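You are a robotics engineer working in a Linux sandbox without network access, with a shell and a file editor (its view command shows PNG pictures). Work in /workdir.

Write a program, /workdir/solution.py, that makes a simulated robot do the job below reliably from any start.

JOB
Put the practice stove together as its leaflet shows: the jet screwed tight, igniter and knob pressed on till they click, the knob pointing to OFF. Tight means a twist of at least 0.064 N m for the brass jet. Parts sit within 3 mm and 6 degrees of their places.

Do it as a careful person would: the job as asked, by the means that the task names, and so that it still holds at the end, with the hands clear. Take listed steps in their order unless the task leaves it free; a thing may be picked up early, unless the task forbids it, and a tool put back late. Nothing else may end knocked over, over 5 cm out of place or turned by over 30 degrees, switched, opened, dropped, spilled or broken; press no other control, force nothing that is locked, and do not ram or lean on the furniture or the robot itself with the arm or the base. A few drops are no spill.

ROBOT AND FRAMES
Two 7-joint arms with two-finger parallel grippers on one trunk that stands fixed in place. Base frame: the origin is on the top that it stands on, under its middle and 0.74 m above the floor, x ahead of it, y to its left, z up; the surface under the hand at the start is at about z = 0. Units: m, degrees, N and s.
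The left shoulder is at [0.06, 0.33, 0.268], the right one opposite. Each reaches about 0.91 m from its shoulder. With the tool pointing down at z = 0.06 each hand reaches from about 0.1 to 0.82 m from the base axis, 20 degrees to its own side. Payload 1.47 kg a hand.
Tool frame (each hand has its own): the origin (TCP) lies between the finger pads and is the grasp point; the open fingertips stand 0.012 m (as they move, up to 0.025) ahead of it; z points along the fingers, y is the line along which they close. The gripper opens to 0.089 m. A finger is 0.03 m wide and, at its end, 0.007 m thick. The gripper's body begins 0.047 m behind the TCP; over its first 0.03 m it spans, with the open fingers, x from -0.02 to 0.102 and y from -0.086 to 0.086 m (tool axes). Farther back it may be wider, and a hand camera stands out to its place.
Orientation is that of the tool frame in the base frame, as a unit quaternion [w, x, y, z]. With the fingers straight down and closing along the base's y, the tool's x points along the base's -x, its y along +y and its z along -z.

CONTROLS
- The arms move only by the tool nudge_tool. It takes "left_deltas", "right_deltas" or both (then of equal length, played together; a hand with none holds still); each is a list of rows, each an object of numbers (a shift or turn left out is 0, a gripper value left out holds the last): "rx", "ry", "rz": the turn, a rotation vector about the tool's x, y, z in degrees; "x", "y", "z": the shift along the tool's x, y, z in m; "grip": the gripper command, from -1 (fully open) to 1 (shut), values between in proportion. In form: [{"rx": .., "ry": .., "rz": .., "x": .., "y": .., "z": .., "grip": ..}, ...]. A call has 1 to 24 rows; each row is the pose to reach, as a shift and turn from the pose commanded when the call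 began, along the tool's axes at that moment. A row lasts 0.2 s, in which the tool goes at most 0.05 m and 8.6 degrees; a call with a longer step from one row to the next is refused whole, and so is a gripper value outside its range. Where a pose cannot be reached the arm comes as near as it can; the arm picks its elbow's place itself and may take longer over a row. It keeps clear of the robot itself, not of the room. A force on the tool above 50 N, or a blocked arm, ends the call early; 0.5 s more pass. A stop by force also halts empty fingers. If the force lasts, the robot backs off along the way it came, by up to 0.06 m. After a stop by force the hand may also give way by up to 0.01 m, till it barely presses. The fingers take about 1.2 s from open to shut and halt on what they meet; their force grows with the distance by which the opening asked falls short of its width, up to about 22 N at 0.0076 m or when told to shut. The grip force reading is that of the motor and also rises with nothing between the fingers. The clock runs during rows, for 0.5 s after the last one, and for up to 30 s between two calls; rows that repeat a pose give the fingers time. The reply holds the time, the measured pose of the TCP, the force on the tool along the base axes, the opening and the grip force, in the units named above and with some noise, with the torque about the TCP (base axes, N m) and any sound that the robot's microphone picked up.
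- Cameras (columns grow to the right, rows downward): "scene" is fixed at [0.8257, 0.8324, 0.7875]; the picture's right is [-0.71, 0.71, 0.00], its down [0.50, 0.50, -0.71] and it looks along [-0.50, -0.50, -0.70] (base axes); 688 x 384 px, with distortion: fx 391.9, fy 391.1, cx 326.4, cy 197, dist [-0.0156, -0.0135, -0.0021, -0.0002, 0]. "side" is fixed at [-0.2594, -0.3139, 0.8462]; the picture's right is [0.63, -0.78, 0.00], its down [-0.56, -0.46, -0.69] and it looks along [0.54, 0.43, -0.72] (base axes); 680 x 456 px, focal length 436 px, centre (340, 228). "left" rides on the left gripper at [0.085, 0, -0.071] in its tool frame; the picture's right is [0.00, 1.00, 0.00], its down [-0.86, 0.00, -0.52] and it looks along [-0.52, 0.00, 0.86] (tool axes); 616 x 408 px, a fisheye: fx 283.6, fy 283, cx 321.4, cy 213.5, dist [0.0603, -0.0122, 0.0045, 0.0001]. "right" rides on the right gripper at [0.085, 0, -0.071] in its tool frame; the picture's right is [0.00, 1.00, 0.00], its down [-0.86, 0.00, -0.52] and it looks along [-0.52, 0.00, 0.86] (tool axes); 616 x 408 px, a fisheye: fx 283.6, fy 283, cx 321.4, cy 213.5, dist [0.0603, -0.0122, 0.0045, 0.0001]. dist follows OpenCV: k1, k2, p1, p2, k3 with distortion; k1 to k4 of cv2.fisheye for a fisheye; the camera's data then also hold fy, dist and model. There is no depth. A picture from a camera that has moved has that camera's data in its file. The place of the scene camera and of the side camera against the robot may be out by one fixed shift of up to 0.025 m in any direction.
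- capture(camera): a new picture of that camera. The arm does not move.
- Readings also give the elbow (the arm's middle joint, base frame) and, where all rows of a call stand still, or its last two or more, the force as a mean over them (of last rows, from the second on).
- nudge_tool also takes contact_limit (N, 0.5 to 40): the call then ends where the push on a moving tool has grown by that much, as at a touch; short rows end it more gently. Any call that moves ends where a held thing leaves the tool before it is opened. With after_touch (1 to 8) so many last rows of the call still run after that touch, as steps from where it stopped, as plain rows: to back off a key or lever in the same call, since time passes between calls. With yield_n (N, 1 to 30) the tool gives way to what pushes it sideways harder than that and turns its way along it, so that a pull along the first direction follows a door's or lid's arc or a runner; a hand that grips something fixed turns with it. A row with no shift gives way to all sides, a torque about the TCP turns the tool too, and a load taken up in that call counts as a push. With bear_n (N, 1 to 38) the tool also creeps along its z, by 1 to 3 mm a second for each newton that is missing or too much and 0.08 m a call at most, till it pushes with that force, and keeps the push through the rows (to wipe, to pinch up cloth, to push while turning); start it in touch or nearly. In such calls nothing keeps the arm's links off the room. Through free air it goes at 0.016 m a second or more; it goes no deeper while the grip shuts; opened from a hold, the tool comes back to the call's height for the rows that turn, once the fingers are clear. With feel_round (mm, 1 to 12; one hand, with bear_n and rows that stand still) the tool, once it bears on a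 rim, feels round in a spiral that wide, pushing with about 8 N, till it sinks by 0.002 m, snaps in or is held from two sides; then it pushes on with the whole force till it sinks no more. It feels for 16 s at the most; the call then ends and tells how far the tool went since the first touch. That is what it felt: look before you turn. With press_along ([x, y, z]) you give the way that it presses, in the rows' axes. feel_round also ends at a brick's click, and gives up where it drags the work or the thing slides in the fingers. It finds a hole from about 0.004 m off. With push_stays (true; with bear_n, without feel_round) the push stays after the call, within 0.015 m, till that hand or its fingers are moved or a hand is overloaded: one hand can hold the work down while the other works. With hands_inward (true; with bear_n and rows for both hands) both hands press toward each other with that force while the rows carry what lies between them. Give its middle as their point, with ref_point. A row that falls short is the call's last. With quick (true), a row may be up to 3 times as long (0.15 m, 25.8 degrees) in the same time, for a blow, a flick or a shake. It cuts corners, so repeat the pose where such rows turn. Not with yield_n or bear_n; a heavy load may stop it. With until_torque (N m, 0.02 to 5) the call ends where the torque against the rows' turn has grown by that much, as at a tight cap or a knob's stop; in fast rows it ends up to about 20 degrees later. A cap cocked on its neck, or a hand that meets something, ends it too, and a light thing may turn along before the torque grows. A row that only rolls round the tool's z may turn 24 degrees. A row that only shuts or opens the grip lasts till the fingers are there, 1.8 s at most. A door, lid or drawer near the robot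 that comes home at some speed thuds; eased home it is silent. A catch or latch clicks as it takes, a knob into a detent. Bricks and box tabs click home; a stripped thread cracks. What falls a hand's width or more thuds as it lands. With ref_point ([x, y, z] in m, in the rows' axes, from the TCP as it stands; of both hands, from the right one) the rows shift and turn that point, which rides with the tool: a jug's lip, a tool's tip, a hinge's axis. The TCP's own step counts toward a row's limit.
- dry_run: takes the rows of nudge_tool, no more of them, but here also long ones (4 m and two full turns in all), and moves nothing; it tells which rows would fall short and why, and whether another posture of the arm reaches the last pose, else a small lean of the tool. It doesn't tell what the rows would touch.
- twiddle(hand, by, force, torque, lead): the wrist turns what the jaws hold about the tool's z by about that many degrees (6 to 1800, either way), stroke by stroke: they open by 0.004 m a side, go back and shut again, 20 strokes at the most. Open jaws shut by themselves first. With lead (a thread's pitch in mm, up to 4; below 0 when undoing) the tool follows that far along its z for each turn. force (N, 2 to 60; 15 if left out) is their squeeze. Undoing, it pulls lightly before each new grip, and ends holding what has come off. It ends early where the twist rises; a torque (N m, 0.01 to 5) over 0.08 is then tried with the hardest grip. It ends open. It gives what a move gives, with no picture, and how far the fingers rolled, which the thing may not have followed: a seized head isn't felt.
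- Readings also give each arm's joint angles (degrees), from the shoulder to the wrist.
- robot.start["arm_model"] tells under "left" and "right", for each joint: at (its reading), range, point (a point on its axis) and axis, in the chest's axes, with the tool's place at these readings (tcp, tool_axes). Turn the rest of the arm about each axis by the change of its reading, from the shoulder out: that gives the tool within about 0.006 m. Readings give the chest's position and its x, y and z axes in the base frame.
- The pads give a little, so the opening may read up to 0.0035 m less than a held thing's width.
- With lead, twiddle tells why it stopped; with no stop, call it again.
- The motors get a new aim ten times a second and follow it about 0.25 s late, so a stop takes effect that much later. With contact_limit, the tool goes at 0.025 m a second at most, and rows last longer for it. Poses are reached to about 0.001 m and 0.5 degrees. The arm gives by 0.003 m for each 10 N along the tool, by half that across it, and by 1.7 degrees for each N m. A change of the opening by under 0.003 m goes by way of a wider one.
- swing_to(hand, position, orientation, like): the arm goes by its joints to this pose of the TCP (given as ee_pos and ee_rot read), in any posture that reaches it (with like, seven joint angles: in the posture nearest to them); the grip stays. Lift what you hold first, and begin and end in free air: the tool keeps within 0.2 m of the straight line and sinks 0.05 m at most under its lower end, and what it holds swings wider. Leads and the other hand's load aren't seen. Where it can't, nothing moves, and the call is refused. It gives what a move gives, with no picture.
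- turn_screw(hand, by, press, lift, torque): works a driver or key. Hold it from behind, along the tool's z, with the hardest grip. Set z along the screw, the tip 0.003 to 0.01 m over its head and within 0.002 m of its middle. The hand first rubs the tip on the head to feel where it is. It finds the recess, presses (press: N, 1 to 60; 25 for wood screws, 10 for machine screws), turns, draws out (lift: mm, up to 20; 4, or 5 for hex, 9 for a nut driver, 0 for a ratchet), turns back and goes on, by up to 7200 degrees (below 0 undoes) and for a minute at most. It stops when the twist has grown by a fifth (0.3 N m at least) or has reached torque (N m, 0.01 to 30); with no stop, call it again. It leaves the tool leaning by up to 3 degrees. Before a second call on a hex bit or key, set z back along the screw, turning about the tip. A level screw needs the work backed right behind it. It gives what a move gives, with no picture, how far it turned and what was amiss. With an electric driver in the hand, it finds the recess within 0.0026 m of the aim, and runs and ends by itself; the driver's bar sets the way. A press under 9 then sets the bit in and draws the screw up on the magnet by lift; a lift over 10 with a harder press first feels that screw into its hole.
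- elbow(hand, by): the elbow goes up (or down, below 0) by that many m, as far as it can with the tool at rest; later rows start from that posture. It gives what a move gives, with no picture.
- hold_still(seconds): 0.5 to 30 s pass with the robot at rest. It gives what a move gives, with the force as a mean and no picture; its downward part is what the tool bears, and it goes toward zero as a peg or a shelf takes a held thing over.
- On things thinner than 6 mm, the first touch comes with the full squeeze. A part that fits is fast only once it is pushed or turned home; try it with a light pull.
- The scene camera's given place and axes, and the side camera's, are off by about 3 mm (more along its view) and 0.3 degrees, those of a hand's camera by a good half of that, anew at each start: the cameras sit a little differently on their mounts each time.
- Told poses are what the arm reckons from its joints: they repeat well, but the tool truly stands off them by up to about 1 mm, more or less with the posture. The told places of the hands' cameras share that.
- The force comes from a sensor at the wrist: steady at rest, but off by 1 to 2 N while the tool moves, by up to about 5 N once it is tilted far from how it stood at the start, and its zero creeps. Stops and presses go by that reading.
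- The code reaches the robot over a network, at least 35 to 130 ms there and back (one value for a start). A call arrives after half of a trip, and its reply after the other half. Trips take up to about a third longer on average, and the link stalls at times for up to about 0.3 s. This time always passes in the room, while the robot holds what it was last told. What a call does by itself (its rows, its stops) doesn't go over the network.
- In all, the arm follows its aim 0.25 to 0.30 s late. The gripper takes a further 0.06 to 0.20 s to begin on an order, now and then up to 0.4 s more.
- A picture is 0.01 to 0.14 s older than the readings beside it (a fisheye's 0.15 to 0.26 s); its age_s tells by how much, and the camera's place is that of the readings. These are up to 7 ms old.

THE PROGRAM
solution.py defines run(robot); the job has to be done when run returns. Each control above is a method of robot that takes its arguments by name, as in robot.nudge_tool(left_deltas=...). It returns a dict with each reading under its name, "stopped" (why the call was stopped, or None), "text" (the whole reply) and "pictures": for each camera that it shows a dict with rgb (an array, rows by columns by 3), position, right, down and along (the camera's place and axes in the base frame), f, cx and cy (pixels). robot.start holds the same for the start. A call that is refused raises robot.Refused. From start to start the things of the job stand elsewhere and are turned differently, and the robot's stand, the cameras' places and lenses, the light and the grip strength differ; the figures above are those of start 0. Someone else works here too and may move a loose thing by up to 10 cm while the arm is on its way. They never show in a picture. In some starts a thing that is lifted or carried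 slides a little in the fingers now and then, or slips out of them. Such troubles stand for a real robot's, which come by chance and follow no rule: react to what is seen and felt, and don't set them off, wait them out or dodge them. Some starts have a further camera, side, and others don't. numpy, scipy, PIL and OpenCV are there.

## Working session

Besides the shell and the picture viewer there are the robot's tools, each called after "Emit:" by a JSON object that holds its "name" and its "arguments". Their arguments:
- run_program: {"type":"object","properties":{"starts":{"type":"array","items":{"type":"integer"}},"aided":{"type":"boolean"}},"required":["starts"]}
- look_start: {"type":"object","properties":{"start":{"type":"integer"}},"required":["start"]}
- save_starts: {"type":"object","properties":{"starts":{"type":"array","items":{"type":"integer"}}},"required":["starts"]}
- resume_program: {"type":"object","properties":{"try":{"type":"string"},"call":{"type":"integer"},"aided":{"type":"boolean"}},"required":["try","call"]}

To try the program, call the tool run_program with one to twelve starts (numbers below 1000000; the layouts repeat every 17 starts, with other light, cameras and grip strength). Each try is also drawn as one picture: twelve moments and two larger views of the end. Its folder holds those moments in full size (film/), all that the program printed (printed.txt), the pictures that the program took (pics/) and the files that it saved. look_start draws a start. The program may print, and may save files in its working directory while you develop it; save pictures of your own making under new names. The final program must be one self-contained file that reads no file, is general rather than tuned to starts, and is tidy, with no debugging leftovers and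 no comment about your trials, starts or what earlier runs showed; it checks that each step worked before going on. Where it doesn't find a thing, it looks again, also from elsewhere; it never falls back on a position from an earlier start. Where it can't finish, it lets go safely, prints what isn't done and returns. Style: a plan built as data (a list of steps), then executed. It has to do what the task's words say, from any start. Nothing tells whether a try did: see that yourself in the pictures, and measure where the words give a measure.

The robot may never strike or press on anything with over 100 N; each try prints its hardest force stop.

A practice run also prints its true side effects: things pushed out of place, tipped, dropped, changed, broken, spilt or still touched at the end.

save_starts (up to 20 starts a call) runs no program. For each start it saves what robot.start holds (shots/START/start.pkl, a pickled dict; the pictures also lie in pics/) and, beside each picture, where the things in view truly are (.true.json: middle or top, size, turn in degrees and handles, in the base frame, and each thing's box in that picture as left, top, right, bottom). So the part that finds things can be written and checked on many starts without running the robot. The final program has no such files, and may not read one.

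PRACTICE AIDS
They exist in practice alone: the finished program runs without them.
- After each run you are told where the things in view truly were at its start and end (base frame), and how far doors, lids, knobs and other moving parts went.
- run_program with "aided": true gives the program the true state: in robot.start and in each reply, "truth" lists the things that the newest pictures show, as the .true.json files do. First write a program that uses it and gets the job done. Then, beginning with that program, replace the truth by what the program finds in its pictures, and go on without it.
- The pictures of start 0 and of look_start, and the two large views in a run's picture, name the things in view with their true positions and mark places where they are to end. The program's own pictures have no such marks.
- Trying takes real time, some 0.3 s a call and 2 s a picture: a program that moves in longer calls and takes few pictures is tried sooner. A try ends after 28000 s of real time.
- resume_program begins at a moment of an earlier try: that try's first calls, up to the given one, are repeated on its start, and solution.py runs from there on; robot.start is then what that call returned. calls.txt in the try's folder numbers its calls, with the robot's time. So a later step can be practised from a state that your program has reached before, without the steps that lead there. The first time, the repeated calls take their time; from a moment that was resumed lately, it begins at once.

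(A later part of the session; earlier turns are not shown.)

Emit:
{"name": "run_program", "arguments": {"starts": [17,18,19,20,21,22,23,24,25,27,28,31], "aided": true}}

```text
start 17: the program ran to its end; ended at 86 s after 71 calls; force stops 0; side effects: none; picture: runs/010_start17/film.png
truly, at the start (base frame, m): drip ring middle [0.55, 0.65, 0.007], turned -21.0 degrees; burner cup middle [0.24, 0.412, 0.018], turned -177.0 degrees; brass flame ring middle [0.29, 0.647, 0.009], turned 143.0 degrees; flame ring cover middle [0.119, -0.126, 0.006], turned -128.0 degrees; brass crown middle [0.229, -0.073, 0.011], turned -16.0 degrees; crown cap middle [0.268, -0.251, 0.007], turned 71.0 degrees; pan prong middle [0.384, -0.058, 0.044], turned -178.0 degrees; pan prong middle [0.385, -0.108, 0.044], turned -178.0 degrees; pan prong middle [0.387, -0.158, 0.044], turned -178.0 degrees; pan prong middle [0.389, -0.208, 0.044], turned -178.0 degrees; brass jet middle [0.165, 0.201, 0.008], turned -98.0 degrees; spark igniter middle [0.221, 0.5, 0.017], turned 177.0 degrees; stove knob middle [0.115, 0.215, 0.014], turned 119.0 degrees; practice stove middle [0.32, 0.174, 0.047], turned -90.0 degrees; stove leaflet middle [0.577, 0.271, 0.133], turned -89.0 degrees; prong holder middle [0.38, -0.134, 0.018], turned -88.0 degrees
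truly, at the end (base frame, m): drip ring middle [0.55, 0.65, 0.007], turned -21.0 degrees; burner cup middle [0.24, 0.412, 0.018], turned -177.0 degrees; brass flame ring middle [0.29, 0.647, 0.009], turned 143.0 degrees; flame ring cover middle [0.119, -0.126, 0.006], turned -128.0 degrees; brass crown middle [0.229, -0.073, 0.011], turned -16.0 degrees; crown cap middle [0.268, -0.251, 0.007], turned 71.0 degrees; pan prong middle [0.384, -0.058, 0.044], turned -178.0 degrees; pan prong middle [0.385, -0.108, 0.044], turned -178.0 degrees; pan prong middle [0.387, -0.158, 0.044], turned -178.0 degrees; pan prong middle [0.389, -0.208, 0.044], turned -178.0 degrees; brass jet middle [0.165, 0.201, 0.008], turned -98.0 degrees; spark igniter middle [0.221, 0.5, 0.017], turned 177.0 degrees; stove knob middle [0.115, 0.215, 0.014], turned 119.0 degrees; practice stove middle [0.32, 0.174, 0.047], turned -90.0 degrees; stove leaflet middle [0.577, 0.271, 0.133], turned -89.0 degrees

start 18: the program ran to its end; ended at 91 s after 72 calls; force stops 0; side effects: none; picture: runs/010_start18/film.png
truly, at the start (base frame, m): drip ring middle [0.431, 0.489, 0.007], turned -44.0 degrees; burner cup middle [0.207, 0.36, 0.018], turned 1.0 degrees; brass flame ring middle [0.124, 0.52, 0.009], turned -132.0 degrees; flame ring cover middle [0.167, -0.245, 0.006], turned -89.0 degrees; brass crown middle [0.023, -0.204, 0.011], turned 80.0 degrees; crown cap middle [0.135, -0.405, 0.007], turned 91.0 degrees; pan prong middle [0.42, -0.199, 0.044], turned 173.0 degrees; pan prong middle [0.414, -0.249, 0.044], turned 173.0 degrees; pan prong middle [0.408, -0.298, 0.044], turned 173.0 degrees; pan prong middle [0.403, -0.348, 0.044], turned 173.0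 degrees; brass jet middle [-0.004, 0.238, 0.008], turned 53.0 degrees; spark igniter middle [0.35, 0.268, 0.017], turned 172.0 degrees; stove knob middle [0.286, -0.205, 0.014], turned -49.0 degrees; stove leaflet middle [0.504, 0.094, 0.133], turned -92.0 degrees; practice stove middle [0.22, 0.074, 0.047], turned -90.0 degrees; prong holder middle [0.405, -0.273, 0.018], turned -97.0 degrees
truly, at the end (base frame, m): drip ring middle [0.431, 0.489, 0.007], turned -44.0 degrees; burner cup middle [0.207, 0.36, 0.018], turned 1.0 degrees; brass flame ring middle [0.124, 0.52, 0.009], turned -132.0 degrees; flame ring cover middle [0.167, -0.245, 0.006], turned -89.0 degrees; brass crown middle [0.023, -0.204, 0.011], turned 80.0 degrees; crown cap middle [0.135, -0.405, 0.007], turned 91.0 degrees; pan prong middle [0.42, -0.199, 0.044], turned 173.0 degrees; pan prong middle [0.414, -0.249, 0.044], turned 173.0 degrees; pan prong middle [0.408, -0.298, 0.044], turned 173.0 degrees; pan prong middle [0.403, -0.348, 0.044], turned 173.0 degrees; brass jet middle [-0.004, 0.238, 0.008], turned 53.0 degrees; spark igniter middle [0.35, 0.268, 0.017], turned 172.0 degrees; stove knob middle [0.286, -0.205, 0.014], turned -49.0 degrees; practice stove middle [0.22, 0.074, 0.047], turned -90.0 degrees; stove leaflet middle [0.504, 0.094, 0.133], turned -92.0 degrees

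start 19: the program ran to its end; ended at 88 s after 72 calls; force stops 0; side effects: none; picture: runs/010_start19/film.png
truly, at the start (base frame, m): drip ring middle [0.56, 0.471, 0.007], turned 176.0 degrees; burner cup middle [0.276, 0.32, 0.018], turned 13.0 degrees; brass flame ring middle [0.332, 0.475, 0.009], turned -159.0 degrees; flame ring cover middle [0.323, -0.224, 0.006], turned -121.0 degrees; brass crown middle [0.333, -0.368, 0.011], turned 158.0 degrees; crown cap middle [0.379, -0.467, 0.007], turned 112.0 degrees; pan prong middle [0.478, -0.16, 0.044], turned 177.0 degrees; pan prong middle [0.475, -0.21, 0.044], turned 177.0 degrees; pan prong middle [0.472, -0.26, 0.044], turned 177.0 degrees; pan prong middle [0.469, -0.31, 0.044], turned 177.0 degrees; brass jet middle [0.13, 0.237, 0.008], turned -179.0 degrees; spark igniter middle [0.138, 0.399, 0.017], turned 167.0 degrees; stove knob middle [0.09, -0.231, 0.014], turned 113.0 degrees; prong holder middle [0.468, -0.234, 0.018], turned -93.0 degrees; practice stove middle [0.32, 0.074, 0.047], turned -90.0 degrees; stove leaflet middle [0.577, 0.1, 0.133], turned -89.0 degrees
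truly, at the end (base frame, m): drip ring middle [0.56, 0.471, 0.007], turned 176.0 degrees; burner cup middle [0.276, 0.32, 0.018], turned 13.0 degrees; brass flame ring middle [0.332, 0.475, 0.009], turned -159.0 degrees; flame ring cover middle [0.323, -0.224, 0.006], turned -121.0 degrees; brass crown middle [0.333, -0.368, 0.011], turned 158.0 degrees; crown cap middle [0.379, -0.467, 0.007], turned 112.0 degrees; pan prong middle [0.478, -0.16, 0.044], turned 177.0 degrees; pan prong middle [0.475, -0.21, 0.044], turned 177.0 degrees; pan prong middle [0.472, -0.26, 0.044], turned 177.0 degrees; pan prong middle [0.469, -0.31, 0.044], turned 177.0 degrees; brass jet middle [0.13, 0.237, 0.008], turned -179.0 degrees; spark igniter middle [0.138, 0.399, 0.017], turned 167.0 degrees; stove knob middle [0.09, -0.231, 0.014], turned 113.0 degrees; practice stove middle [0.32, 0.074, 0.047], turned -90.0 degrees; stove leaflet middle [0.577, 0.1, 0.133], turned -89.0 degrees

start 20: the program ran to its end; ended at 90 s after 72 calls; force stops 0; side effects: none; picture: runs/010_start20/film.png
truly, at the start (base frame, m): drip ring middle [0.479, 0.491, 0.007], turned 105.0 degrees; burner cup middle [0.288, 0.356, 0.018], turned -28.0 degrees; brass flame ring middle [0.161, 0.531, 0.009], turned 155.0 degrees; flame ring cover middle [0.316, -0.237, 0.006], turned -1.0 degrees; brass crown middle [0.48, -0.078, 0.011], turned -76.0 degrees; crown cap middle [0.429, -0.431, 0.007], turned -51.0 degrees; pan prong middle [0.476, -0.17, 0.044], turned 180.0 degrees; pan prong middle [0.476, -0.22, 0.044], turned 180.0 degrees; pan prong middle [0.476, -0.27, 0.044], turned 180.0 degrees; pan prong middle [0.476, -0.32, 0.044], turned 180.0 degrees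; brass jet middle [0.481, 0.124, 0.008], turned 38.0 degrees; spark igniter middle [0.443, 0.341, 0.017], turned 157.0 degrees; stove knob middle [0.193, -0.307, 0.014], turned -161.0 degrees; practice stove middle [0.32, 0.074, 0.047], turned -90.0 degrees; prong holder middle [0.47, -0.245, 0.018], turned -90.0 degrees; stove leaflet middle [0.629, 0.1, 0.133], turned -90.0 degrees
truly, at the end (base frame, m): drip ring middle [0.479, 0.491, 0.007], turned 105.0 degrees; burner cup middle [0.288, 0.356, 0.018], turned -28.0 degrees; brass flame ring middle [0.161, 0.531, 0.009], turned 155.0 degrees; flame ring cover middle [0.316, -0.237, 0.006], turned -1.0 degrees; brass crown middle [0.48, -0.078, 0.011], turned -76.0 degrees; crown cap middle [0.429, -0.431, 0.007], turned -51.0 degrees; pan prong middle [0.476, -0.17, 0.044], turned 180.0 degrees; pan prong middle [0.476, -0.22, 0.044], turned 180.0 degrees; pan prong middle [0.476, -0.27, 0.044], turned 180.0 degrees; pan prong middle [0.476, -0.32, 0.044], turned 180.0 degrees; brass jet middle [0.481, 0.124, 0.008], turned 38.0 degrees; spark igniter middle [0.443, 0.341, 0.017], turned 157.0 degrees; stove knob middle [0.193, -0.307, 0.014], turned -161.0 degrees; practice stove middle [0.32, 0.074, 0.047], turned -90.0 degrees; stove leaflet middle [0.629, 0.1, 0.133], turned -90.0 degrees

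start 21: the program ran to its end; ended at 96 s after 72 calls; force stops 0; side effects: none; picture: runs/010_start21/film.png
truly, at the start (base frame, m): drip ring middle [0.488, 0.512, 0.007], turned 97.0 degrees; burner cup middle [0.306, 0.386, 0.018], turned -156.0 degrees; brass flame ring middle [0.169, 0.551, 0.009], turned 101.0 degrees; flame ring cover middle [0.297, -0.168, 0.006], turned 93.0 degrees; brass crown middle [0.227, -0.372, 0.011], turned 102.0 degrees; crown cap middle [0.147, 0.163, 0.007], turned -163.0 degrees; pan prong middle [0.55, -0.162, 0.044], turned 177.0 degrees; pan prong middle [0.547, -0.212, 0.044], turned 177.0 degrees; pan prong middle [0.544, -0.262, 0.044], turned 177.0 degrees; pan prong middle [0.541, -0.312, 0.044], turned 177.0 degrees; brass jet middle [0.139, 0.414, 0.008], turned -172.0 degrees; spark igniter middle [0.164, 0.271, 0.017], turned -160.0 degrees; stove knob middle [0.057, -0.126, 0.014], turned -40.0 degrees; practice stove middle [0.32, 0.074, 0.047], turned -90.0 degrees; stove leaflet middle [0.63, 0.103, 0.133], turned -91.0 degrees; prong holder middle [0.539, -0.237, 0.018], turned -93.0 degrees
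truly, at the end (base frame, m): drip ring middle [0.488, 0.512, 0.007], turned 97.0 degrees; burner cup middle [0.306, 0.386, 0.018], turned -156.0 degrees; brass flame ring middle [0.169, 0.551, 0.009], turned 101.0 degrees; flame ring cover middle [0.297, -0.168, 0.006], turned 93.0 degrees; brass crown middle [0.227, -0.372, 0.011], turned 102.0 degrees; crown cap middle [0.147, 0.163, 0.007], turned -163.0 degrees; pan prong middle [0.55, -0.162, 0.044], turned 177.0 degrees; pan prong middle [0.547, -0.212, 0.044], turned 177.0 degrees; pan prong middle [0.544, -0.262, 0.044], turned 177.0 degrees; pan prong middle [0.541, -0.312, 0.044], turned 177.0 degrees; brass jet middle [0.139, 0.414, 0.008], turned -172.0 degrees; spark igniter middle [0.164, 0.271, 0.017], turned -160.0 degrees; stove knob middle [0.057, -0.126, 0.014], turned -40.0 degrees; practice stove middle [0.32, 0.074, 0.047], turned -90.0 degrees; stove leaflet middle [0.63, 0.103, 0.133], turned -91.0 degrees

start 22: the program ran to its end; ended at 84 s after 71 calls; force stops 0; side effects: none; picture: runs/010_start22/film.png
truly, at the start (base frame, m): drip ring middle [0.398, 0.58, 0.007], turned -101.0 degrees; burner cup middle [0.32, 0.334, 0.018], turned 13.0 degrees; brass flame ring middle [0.143, 0.517, 0.009], turned 98.0 degrees; flame ring cover middle [0.196, -0.2, 0.006], turned -86.0 degrees; brass crown middle [0.485, -0.012, 0.011], turned 33.0 degrees; crown cap middle [0.376, -0.454, 0.007], turned -20.0 degrees; pan prong middle [0.476, -0.163, 0.044], turned -178.0 degrees; pan prong middle [0.478, -0.213, 0.044], turned -178.0 degrees; pan prong middle [0.48, -0.263, 0.044], turned -178.0 degrees; pan prong middle [0.482, -0.313, 0.044], turned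 -178.0 degrees; brass jet middle [0.096, 0.143, 0.008], turned -58.0 degrees; spark igniter middle [0.216, 0.321, 0.017], turned 130.0 degrees; stove knob middle [0.124, 0.012, 0.014], turned 99.0 degrees; practice stove middle [0.32, 0.075, 0.047], turned -90.0 degrees; stove leaflet middle [0.635, 0.126, 0.133], turned -89.0 degrees; prong holder middle [0.473, -0.238, 0.018], turned -88.0 degrees
truly, at the end (base frame, m): drip ring middle [0.398, 0.58, 0.007], turned -101.0 degrees; burner cup middle [0.32, 0.334, 0.018], turned 13.0 degrees; brass flame ring middle [0.143, 0.517, 0.009], turned 98.0 degrees; flame ring cover middle [0.196, -0.2, 0.006], turned -86.0 degrees; brass crown middle [0.485, -0.012, 0.011], turned 33.0 degrees; crown cap middle [0.376, -0.454, 0.007], turned -20.0 degrees; pan prong middle [0.476, -0.163, 0.044], turned -178.0 degrees; pan prong middle [0.478, -0.213, 0.044], turned -178.0 degrees; pan prong middle [0.48, -0.263, 0.044], turned -178.0 degrees; pan prong middle [0.482, -0.313, 0.044], turned -178.0 degrees; brass jet middle [0.096, 0.143, 0.008], turned -58.0 degrees; spark igniter middle [0.216, 0.321, 0.017], turned 130.0 degrees; stove knob middle [0.124, 0.012, 0.014], turned 99.0 degrees; practice stove middle [0.32, 0.075, 0.047], turned -90.0 degrees; stove leaflet middle [0.635, 0.126, 0.133], turned -89.0 degrees

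start 23: the program ran to its end; ended at 91 s after 71 calls; force stops 0; side effects: none; picture: runs/010_start23/film.png
truly, at the start (base frame, m): drip ring middle [0.447, 0.488, 0.007], turned -162.0 degrees; burner cup middle [0.27, 0.33, 0.018], turned 4.0 degrees; brass flame ring middle [0.186, 0.49, 0.009], turned 176.0 degrees; flame ring cover middle [0.352, -0.219, 0.006], turned 119.0 degrees; brass crown middle [0.097, -0.149, 0.011], turned 90.0 degrees; crown cap middle [0.187, -0.22, 0.007], turned 148.0 degrees; pan prong middle [0.488, -0.155, 0.044], turned -175.0 degrees; pan prong middle [0.493, -0.204, 0.044], turned -175.0 degrees; pan prong middle [0.497, -0.254, 0.044], turned -175.0 degrees; pan prong middle [0.501, -0.304, 0.044], turned -175.0 degrees; brass jet middle [0.471, 0.143, 0.008], turned 39.0 degrees; spark igniter middle [0.34, 0.328, 0.017], turned 177.0 degrees; stove knob middle [0.184, -0.143, 0.014], turned 178.0 degrees; practice stove middle [0.32, 0.074, 0.047], turned -90.0 degrees; prong holder middle [0.489, -0.23, 0.018], turned -85.0 degrees; stove leaflet middle [0.63, 0.105, 0.133], turned -90.0 degrees
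truly, at the end (base frame, m): drip ring middle [0.447, 0.488, 0.007], turned -162.0 degrees; burner cup middle [0.27, 0.33, 0.018], turned 4.0 degrees; brass flame ring middle [0.186, 0.49, 0.009], turned 176.0 degrees; flame ring cover middle [0.352, -0.219, 0.006], turned 119.0 degrees; brass crown middle [0.097, -0.149, 0.011], turned 90.0 degrees; crown cap middle [0.187, -0.22, 0.007], turned 148.0 degrees; pan prong middle [0.488, -0.155, 0.044], turned -175.0 degrees; pan prong middle [0.493, -0.204, 0.044], turned -175.0 degrees; pan prong middle [0.497, -0.254, 0.044], turned -175.0 degrees; pan prong middle [0.501, -0.304, 0.044], turned -175.0 degrees; brass jet middle [0.471, 0.143, 0.008], turned 39.0 degrees; spark igniter middle [0.34, 0.328, 0.017], turned 177.0 degrees; stove knob middle [0.184, -0.143, 0.014], turned 178.0 degrees; practice stove middle [0.32, 0.074, 0.047], turned -90.0 degrees; stove leaflet middle [0.63, 0.105, 0.133], turned -90.0 degrees

start 24: the program ran to its end; ended at 86 s after 70 calls; force stops 0; side effects: none; picture: runs/010_start24/film.png
truly, at the start (base frame, m): drip ring middle [0.558, 0.414, 0.007], turned -58.0 degrees; burner cup middle [0.362, 0.238, 0.018], turned 96.0 degrees; brass flame ring middle [0.211, 0.452, 0.009], turned 153.0 degrees; flame ring cover middle [0.009, -0.188, 0.006], turned -99.0 degrees; brass crown middle [0.381, -0.416, 0.011], turned 25.0 degrees; crown cap middle [0.225, -0.261, 0.007], turned -8.0 degrees; pan prong middle [0.499, -0.264, 0.044], turned -178.0 degrees; pan prong middle [0.501, -0.314, 0.044], turned -178.0 degrees; pan prong middle [0.502, -0.364, 0.044], turned -178.0 degrees; pan prong middle [0.504, -0.414, 0.044], turned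 -178.0 degrees; brass jet middle [0.46, 0.123, 0.008], turned 83.0 degrees; spark igniter middle [0.205, 0.275, 0.017], turned -135.0 degrees; stove knob middle [0.261, -0.347, 0.014], turned -134.0 degrees; stove leaflet middle [0.632, 0.003, 0.133], turned -89.0 degrees; practice stove middle [0.32, -0.026, 0.047], turned -90.0 degrees; prong holder middle [0.495, -0.339, 0.018], turned -88.0 degrees
truly, at the end (base frame, m): drip ring middle [0.558, 0.414, 0.007], turned -58.0 degrees; burner cup middle [0.362, 0.238, 0.018], turned 96.0 degrees; brass flame ring middle [0.211, 0.452, 0.009], turned 153.0 degrees; flame ring cover middle [0.009, -0.188, 0.006], turned -99.0 degrees; brass crown middle [0.381, -0.416, 0.011], turned 25.0 degrees; crown cap middle [0.225, -0.261, 0.007], turned -8.0 degrees; pan prong middle [0.499, -0.264, 0.044], turned -178.0 degrees; pan prong middle [0.501, -0.314, 0.044], turned -178.0 degrees; pan prong middle [0.502, -0.364, 0.044], turned -178.0 degrees; pan prong middle [0.504, -0.414, 0.044], turned -178.0 degrees; brass jet middle [0.46, 0.123, 0.008], turned 83.0 degrees; spark igniter middle [0.205, 0.275, 0.017], turned -135.0 degrees; stove knob middle [0.261, -0.347, 0.014], turned -134.0 degrees; practice stove middle [0.32, -0.026, 0.047], turned -90.0 degrees; stove leaflet middle [0.632, 0.003, 0.133], turned -89.0 degrees

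start 25: the program ran to its end; ended at 86 s after 69 calls; force stops 0; side effects: none; picture: runs/010_start25/film.png
truly, at the start (base frame, m): drip ring middle [0.456, 0.404, 0.007], turned -73.0 degrees; burner cup middle [0.261, 0.285, 0.018], turned -9.0 degrees; brass flame ring middle [0.233, 0.485, 0.009], turned 163.0 degrees; flame ring cover middle [0.312, -0.233, 0.006], turned -74.0 degrees; brass crown middle [0.322, -0.44, 0.011], turned 151.0 degrees; crown cap middle [0.201, -0.334, 0.007], turned 107.0 degrees; pan prong middle [0.458, -0.233, 0.044], turned -150.0 degrees; pan prong middle [0.484, -0.276, 0.044], turned -150.0 degrees; pan prong middle [0.509, -0.319, 0.044], turned -150.0 degrees; pan prong middle [0.534, -0.363, 0.044], turned -150.0 degrees; brass jet middle [0.12, -0.015, 0.008], turned 95.0 degrees; spark igniter middle [0.122, 0.103, 0.017], turned 69.0 degrees; stove knob middle [0.098, -0.196, 0.014], turned 56.0 degrees; stove leaflet middle [0.554, 0.051, 0.133], turned -90.0 degrees; prong holder middle [0.491, -0.301, 0.018], turned -60.0 degrees; practice stove middle [0.27, 0.024, 0.047], turned -90.0 degrees
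truly, at the end (base frame, m): drip ring middle [0.456, 0.404, 0.007], turned -73.0 degrees; burner cup middle [0.261, 0.285, 0.018], turned -9.0 degrees; brass flame ring middle [0.233, 0.485, 0.009], turned 163.0 degrees; flame ring cover middle [0.312, -0.233, 0.006], turned -74.0 degrees; brass crown middle [0.322, -0.44, 0.011], turned 151.0 degrees; crown cap middle [0.201, -0.334, 0.007], turned 107.0 degrees; pan prong middle [0.458, -0.233, 0.044], turned -150.0 degrees; pan prong middle [0.484, -0.276, 0.044], turned -150.0 degrees; pan prong middle [0.509, -0.319, 0.044], turned -150.0 degrees; pan prong middle [0.534, -0.363, 0.044], turned -150.0 degrees; brass jet middle [0.12, -0.015, 0.008], turned 95.0 degrees; spark igniter middle [0.122, 0.103, 0.017], turned 69.0 degrees; stove knob middle [0.098, -0.196, 0.014], turned 56.0 degrees; practice stove middle [0.27, 0.024, 0.047], turned -90.0 degrees; stove leaflet middle [0.554, 0.051, 0.133], turned -90.0 degrees

start 27: the program ran to its end; ended at 86 s after 68 calls; force stops 0; side effects: none; picture: runs/010_start27/film.png
truly, at the start (base frame, m): drip ring middle [0.543, 0.405, 0.007], turned 154.0 degrees; burner cup middle [0.262, 0.228, 0.018], turned -127.0 degrees; brass flame ring middle [0.233, 0.45, 0.009], turned -126.0 degrees; flame ring cover middle [0.353, -0.406, 0.006], turned -147.0 degrees; brass crown middle [0.564, -0.506, 0.011], turned -1.0 degrees; crown cap middle [0.151, -0.039, 0.007], turned 114.0 degrees; pan prong middle [0.52, -0.281, 0.044], turned 180.0 degrees; pan prong middle [0.52, -0.331, 0.044], turned 180.0 degrees; pan prong middle [0.52, -0.381, 0.044], turned 180.0 degrees; pan prong middle [0.519, -0.431, 0.044], turned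 180.0 degrees; brass jet middle [0.353, 0.332, 0.008], turned -153.0 degrees; spark igniter middle [0.426, 0.18, 0.017], turned 46.0 degrees; stove knob middle [0.41, -0.261, 0.014], turned -175.0 degrees; stove leaflet middle [0.602, -0.017, 0.133], turned -83.0 degrees; prong holder middle [0.513, -0.356, 0.018], turned -90.0 degrees; practice stove middle [0.32, -0.026, 0.047], turned -90.0 degrees
truly, at the end (base frame, m): drip ring middle [0.543, 0.405, 0.007], turned 154.0 degrees; burner cup middle [0.262, 0.228, 0.018], turned -127.0 degrees; brass flame ring middle [0.233, 0.45, 0.009], turned -126.0 degrees; flame ring cover middle [0.353, -0.406, 0.006], turned -147.0 degrees; brass crown middle [0.564, -0.506, 0.011], turned -1.0 degrees; crown cap middle [0.151, -0.039, 0.007], turned 114.0 degrees; pan prong middle [0.52, -0.281, 0.044], turned 180.0 degrees; pan prong middle [0.52, -0.331, 0.044], turned 180.0 degrees; pan prong middle [0.52, -0.381, 0.044], turned 180.0 degrees; pan prong middle [0.519, -0.431, 0.044], turned 180.0 degrees; brass jet middle [0.353, 0.332, 0.008], turned -153.0 degrees; spark igniter middle [0.426, 0.18, 0.017], turned 46.0 degrees; stove knob middle [0.41, -0.261, 0.014], turned -175.0 degrees; practice stove middle [0.32, -0.026, 0.047], turned -90.0 degrees; stove leaflet middle [0.602, -0.017, 0.133], turned -83.0 degrees

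start 28: the program ran to its end; ended at 86 s after 70 calls; force stops 0; side effects: none; picture: runs/010_start28/film.png
truly, at the start (base frame, m): drip ring middle [0.577, 0.613, 0.007], turned 92.0 degrees; burner cup middle [0.062, 0.504, 0.018], turned 107.0 degrees; brass flame ring middle [0.337, 0.481, 0.009], turned 82.0 degrees; flame ring cover middle [0.253, -0.068, 0.006], turned 13.0 degrees; brass crown middle [0.459, -0.303, 0.011], turned -64.0 degrees; crown cap middle [0.144, -0.142, 0.007], turned 148.0 degrees; pan prong middle [0.529, -0.072, 0.044], turned 168.0 degrees; pan prong middle [0.518, -0.121, 0.044], turned 168.0 degrees; pan prong middle [0.507, -0.17, 0.044], turned 168.0 degrees; pan prong middle [0.496, -0.219, 0.044], turned 168.0 degrees; brass jet middle [0.129, 0.152, 0.008], turned -3.0 degrees; spark igniter middle [0.415, 0.372, 0.017], turned -141.0 degrees; stove knob middle [0.109, 0.039, 0.014], turned 70.0 degrees; practice stove middle [0.32, 0.174, 0.047], turned -90.0 degrees; prong holder middle [0.506, -0.144, 0.018], turned -102.0 degrees; stove leaflet middle [0.588, 0.227, 0.133], turned -90.0 degrees
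truly, at the end (base frame, m): drip ring middle [0.577, 0.613, 0.007], turned 92.0 degrees; burner cup middle [0.062, 0.504, 0.018], turned 107.0 degrees; brass flame ring middle [0.337, 0.481, 0.009], turned 82.0 degrees; flame ring cover middle [0.253, -0.068, 0.006], turned 13.0 degrees; brass crown middle [0.459, -0.303, 0.011], turned -64.0 degrees; crown cap middle [0.144, -0.142, 0.007], turned 148.0 degrees; pan prong middle [0.529, -0.072, 0.044], turned 168.0 degrees; pan prong middle [0.518, -0.121, 0.044], turned 168.0 degrees; pan prong middle [0.507, -0.17, 0.044], turned 168.0 degrees; pan prong middle [0.496, -0.219, 0.044], turned 168.0 degrees; brass jet middle [0.129, 0.152, 0.008], turned -3.0 degrees; spark igniter middle [0.415, 0.372, 0.017], turned -141.0 degrees; stove knob middle [0.109, 0.039, 0.014], turned 70.0 degrees; practice stove middle [0.32, 0.174, 0.047], turned -90.0 degrees; stove leaflet middle [0.588, 0.227, 0.133], turned -90.0 degrees

start 31: the program ran to its end; ended at 89 s after 70 calls; force stops 0; side effects: none; picture: runs/010_start31/film.png
truly, at the start (base frame, m): drip ring middle [0.576, 0.38, 0.007], turned -74.0 degrees; burner cup middle [0.287, 0.283, 0.018], turned -45.0 degrees; brass flame ring middle [0.166, 0.469, 0.009], turned -118.0 degrees; flame ring cover middle [0.342, -0.277, 0.006], turned 62.0 degrees; brass crown middle [0.497, -0.124, 0.011], turned -116.0 degrees; crown cap middle [0.192, -0.293, 0.007], turned 90.0 degrees; pan prong middle [0.518, -0.258, 0.044], turned -176.0 degrees; pan prong middle [0.521, -0.308, 0.044], turned -176.0 degrees; pan prong middle [0.524, -0.358, 0.044], turned -176.0 degrees; pan prong middle [0.528, -0.407, 0.044], turned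 -176.0 degrees; brass jet middle [0.462, 0.142, 0.008], turned 146.0 degrees; spark igniter middle [0.478, -0.06, 0.017], turned -67.0 degrees; stove knob middle [0.138, 0.028, 0.014], turned -141.0 degrees; practice stove middle [0.32, -0.026, 0.047], turned -90.0 degrees; prong holder middle [0.516, -0.333, 0.018], turned -86.0 degrees; stove leaflet middle [0.64, 0.017, 0.133], turned -90.0 degrees
truly, at the end (base frame, m): drip ring middle [0.576, 0.38, 0.007], turned -74.0 degrees; burner cup middle [0.287, 0.283, 0.018], turned -45.0 degrees; brass flame ring middle [0.166, 0.469, 0.009], turned -118.0 degrees; flame ring cover middle [0.342, -0.277, 0.006], turned 62.0 degrees; brass crown middle [0.497, -0.124, 0.011], turned -116.0 degrees; crown cap middle [0.192, -0.293, 0.007], turned 90.0 degrees; pan prong middle [0.518, -0.258, 0.044], turned -176.0 degrees; pan prong middle [0.521, -0.308, 0.044], turned -176.0 degrees; pan prong middle [0.524, -0.358, 0.044], turned -176.0 degrees; pan prong middle [0.528, -0.407, 0.044], turned -176.0 degrees; brass jet middle [0.462, 0.142, 0.008], turned 146.0 degrees; spark igniter middle [0.478, -0.06, 0.017], turned -67.0 degrees; stove knob middle [0.138, 0.028, 0.014], turned -141.0 degrees; practice stove middle [0.32, -0.026, 0.047], turned -90.0 degrees; stove leaflet middle [0.64, 0.017, 0.133], turned -90.0 degrees
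```

```bash
ls -ld --time-style=full-iso /workdir/runs/*| tail -13; du -sh /workdir/runs; df -h /workdir
```

```text
drwxr-xr-x 4 agent agent 4096 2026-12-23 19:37:52.506094576 +0000 /workdir/runs/009_start10
drwxr-xr-x 4 agent agent 4096 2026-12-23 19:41:46.822104459 +0000 /workdir/runs/010_start17
drwxr-xr-x 4 agent agent 4096 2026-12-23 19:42:13.858105600 +0000 /workdir/runs/010_start18
drwxr-xr-x 4 agent agent 4096 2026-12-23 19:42:05.402105243 +0000 /workdir/runs/010_start19
drwxr-xr-x 4 agent agent 4096 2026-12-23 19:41:52.354104693 +0000 /workdir/runs/010_start20
drwxr-xr-x 4 agent agent 4096 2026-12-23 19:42:33.306106420 +0000 /workdir/runs/010_start21
drwxr-xr-x 4 agent agent 4096 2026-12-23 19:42:26.866106148 +0000 /workdir/runs/010_start22
drwxr-xr-x 4 agent agent 4096 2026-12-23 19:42:14.250105616 +0000 /workdir/runs/010_start23
drwxr-xr-x 4 agent agent 4096 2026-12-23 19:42:26.662106140 +0000 /workdir/runs/010_start24
drwxr-xr-x 4 agent agent 4096 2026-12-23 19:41:43.074104301 +0000 /workdir/runs/010_start25
drwxr-xr-x 4 agent agent 4096 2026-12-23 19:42:30.814106315 +0000 /workdir/runs/010_start27
drwxr-xr-x 4 agent agent 4096 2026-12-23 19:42:10.718105467 +0000 /workdir/runs/010_start28
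drwxr-xr-x 4 agent agent 4096 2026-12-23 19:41:49.938104591 +0000 /workdir/runs/010_start31
566M	/workdir/runs
Filesystem      Size  Used Avail Use% Mounted on
/dev/vda        252G  2.0G   80G   3% /
```

```bash
cd /workdir; ls; cat dev/build.sh; wc -l src/* dev/*.py; cat src/00_head.py src/10_geometry.py src/30_camera.py
```

```text
dev
pics
runs
shots
solution.py
src
start0
v
#!/bin/bash
# usage: build.sh extra files...
cd /workdir; cat src/[0-9]*.py "$@" > solution.py; python3 -c "import ast;ast.parse(open('/workdir/solution.py').read())"
   10 src/00_head.py
   70 src/10_geometry.py
  148 src/20_kinematics.py
   16 src/30_camera.py
  230 src/40_motion.py
   43 dev/base0.py
   25 dev/cam.py
   23 dev/kin0.py
   42 dev/m1.py
   77 dev/meas.py
   17 dev/show_parts.py
   21 dev/t1.py
   22 dev/t2.py
   23 dev/x_common.py
   32 dev/x_parts.py
   19 dev/x_rings.py
   17 dev/x_survey.py
  835 total
import itertools
from dataclasses import dataclass, field

import cv2
import numpy as np
from numpy.linalg import inv, norm
from scipy import ndimage
from scipy.sparse.csgraph import dijkstra
from scipy.spatial.transform import Rotation

# ---------------------------------------------------------------- geometry

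UP = np.array([0.0, 0.0, 1.0])
TOOL_DOWN = np.diag([-1.0, 1.0, -1.0])


def spin(vector):
    """Rotation matrix of a rotation vector in degrees."""
    return Rotation.from_rotvec(vector, degrees=True).as_matrix()


def unspin(matrix):
    return Rotation.from_matrix(matrix).as_rotvec(degrees=True)


def frame(position=(0, 0, 0), rotation=np.eye(3)):
    pose = np.eye(4)
    pose[:3, :3], pose[:3, 3] = rotation, position
    return pose


def upright(x=0.0, y=0.0, z=0.0, yaw=0.0):
    return frame((x, y, z), spin((0, 0, yaw)))


def tool_pose(position, yaw, pitch=0.0, roll=0.0):
    """Fingers down; at yaw 0 the camera sits toward -x, and a pitch of 31 makes it look straight down."""
    return frame(position, spin((0, 0, yaw)) @ TOOL_DOWN @ spin((0, pitch, 0)) @ spin((roll, 0, 0)))


def moved(pose, shift):
    """The pose shifted along the axes that it is given in."""
    return frame(pose[:3, 3] + shift, pose[:3, :3])


def apply(pose, points):
    return np.asarray(points, float) @ pose[:3, :3].T + pose[:3, 3]


def yaw_of(pose):
    return np.degrees(np.arctan2(pose[1, 0], pose[0, 0]))


def tilt_of(pose):
    return np.degrees(np.arccos(np.clip(pose[2, 2], -1, 1)))


def wrap(angle):
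    return (angle + 180.0) % 360.0 - 180.0


def apart(a, b):
    """Level distance between two poses."""
    return norm(a[:2, 3] - b[:2, 3])


def circle(radius, z, x=0.0, y=0.0, count=36):
    angle = np.linspace(0, 2 * np.pi, count, endpoint=False)
    return np.c_[x + radius * np.cos(angle), y + radius * np.sin(angle), np.full(count, z)]


def lathe(*profile, x=0.0, y=0.0, count=36):
    """Corners of a round body with these (radius, height) pairs."""
    return np.vstack([circle(radius, z, x, y, count) for radius, z in profile])


def box(xs, ys, zs):
    return np.array(list(itertools.product(xs, ys, zs)), float)


# ---------------------------------------------------------------- pictures

CAMERA_MOUNT = frame((0.085, 0, -0.071), np.array([[0, 1, 0], [-0.8555, 0, -0.5178], [-0.5178, 0, 0.8555]]).T)


def camera_aimed(target, distance, yaw, pitch):
    """The tool pose whose camera looks at a point from this distance."""
    pose = tool_pose((0, 0, 0), yaw, pitch)
    return moved(pose, target - apply(pose @ CAMERA_MOUNT, (0, 0, distance)))


class View:
    def __init__(self, picture, arm):
        self.picture = picture
```

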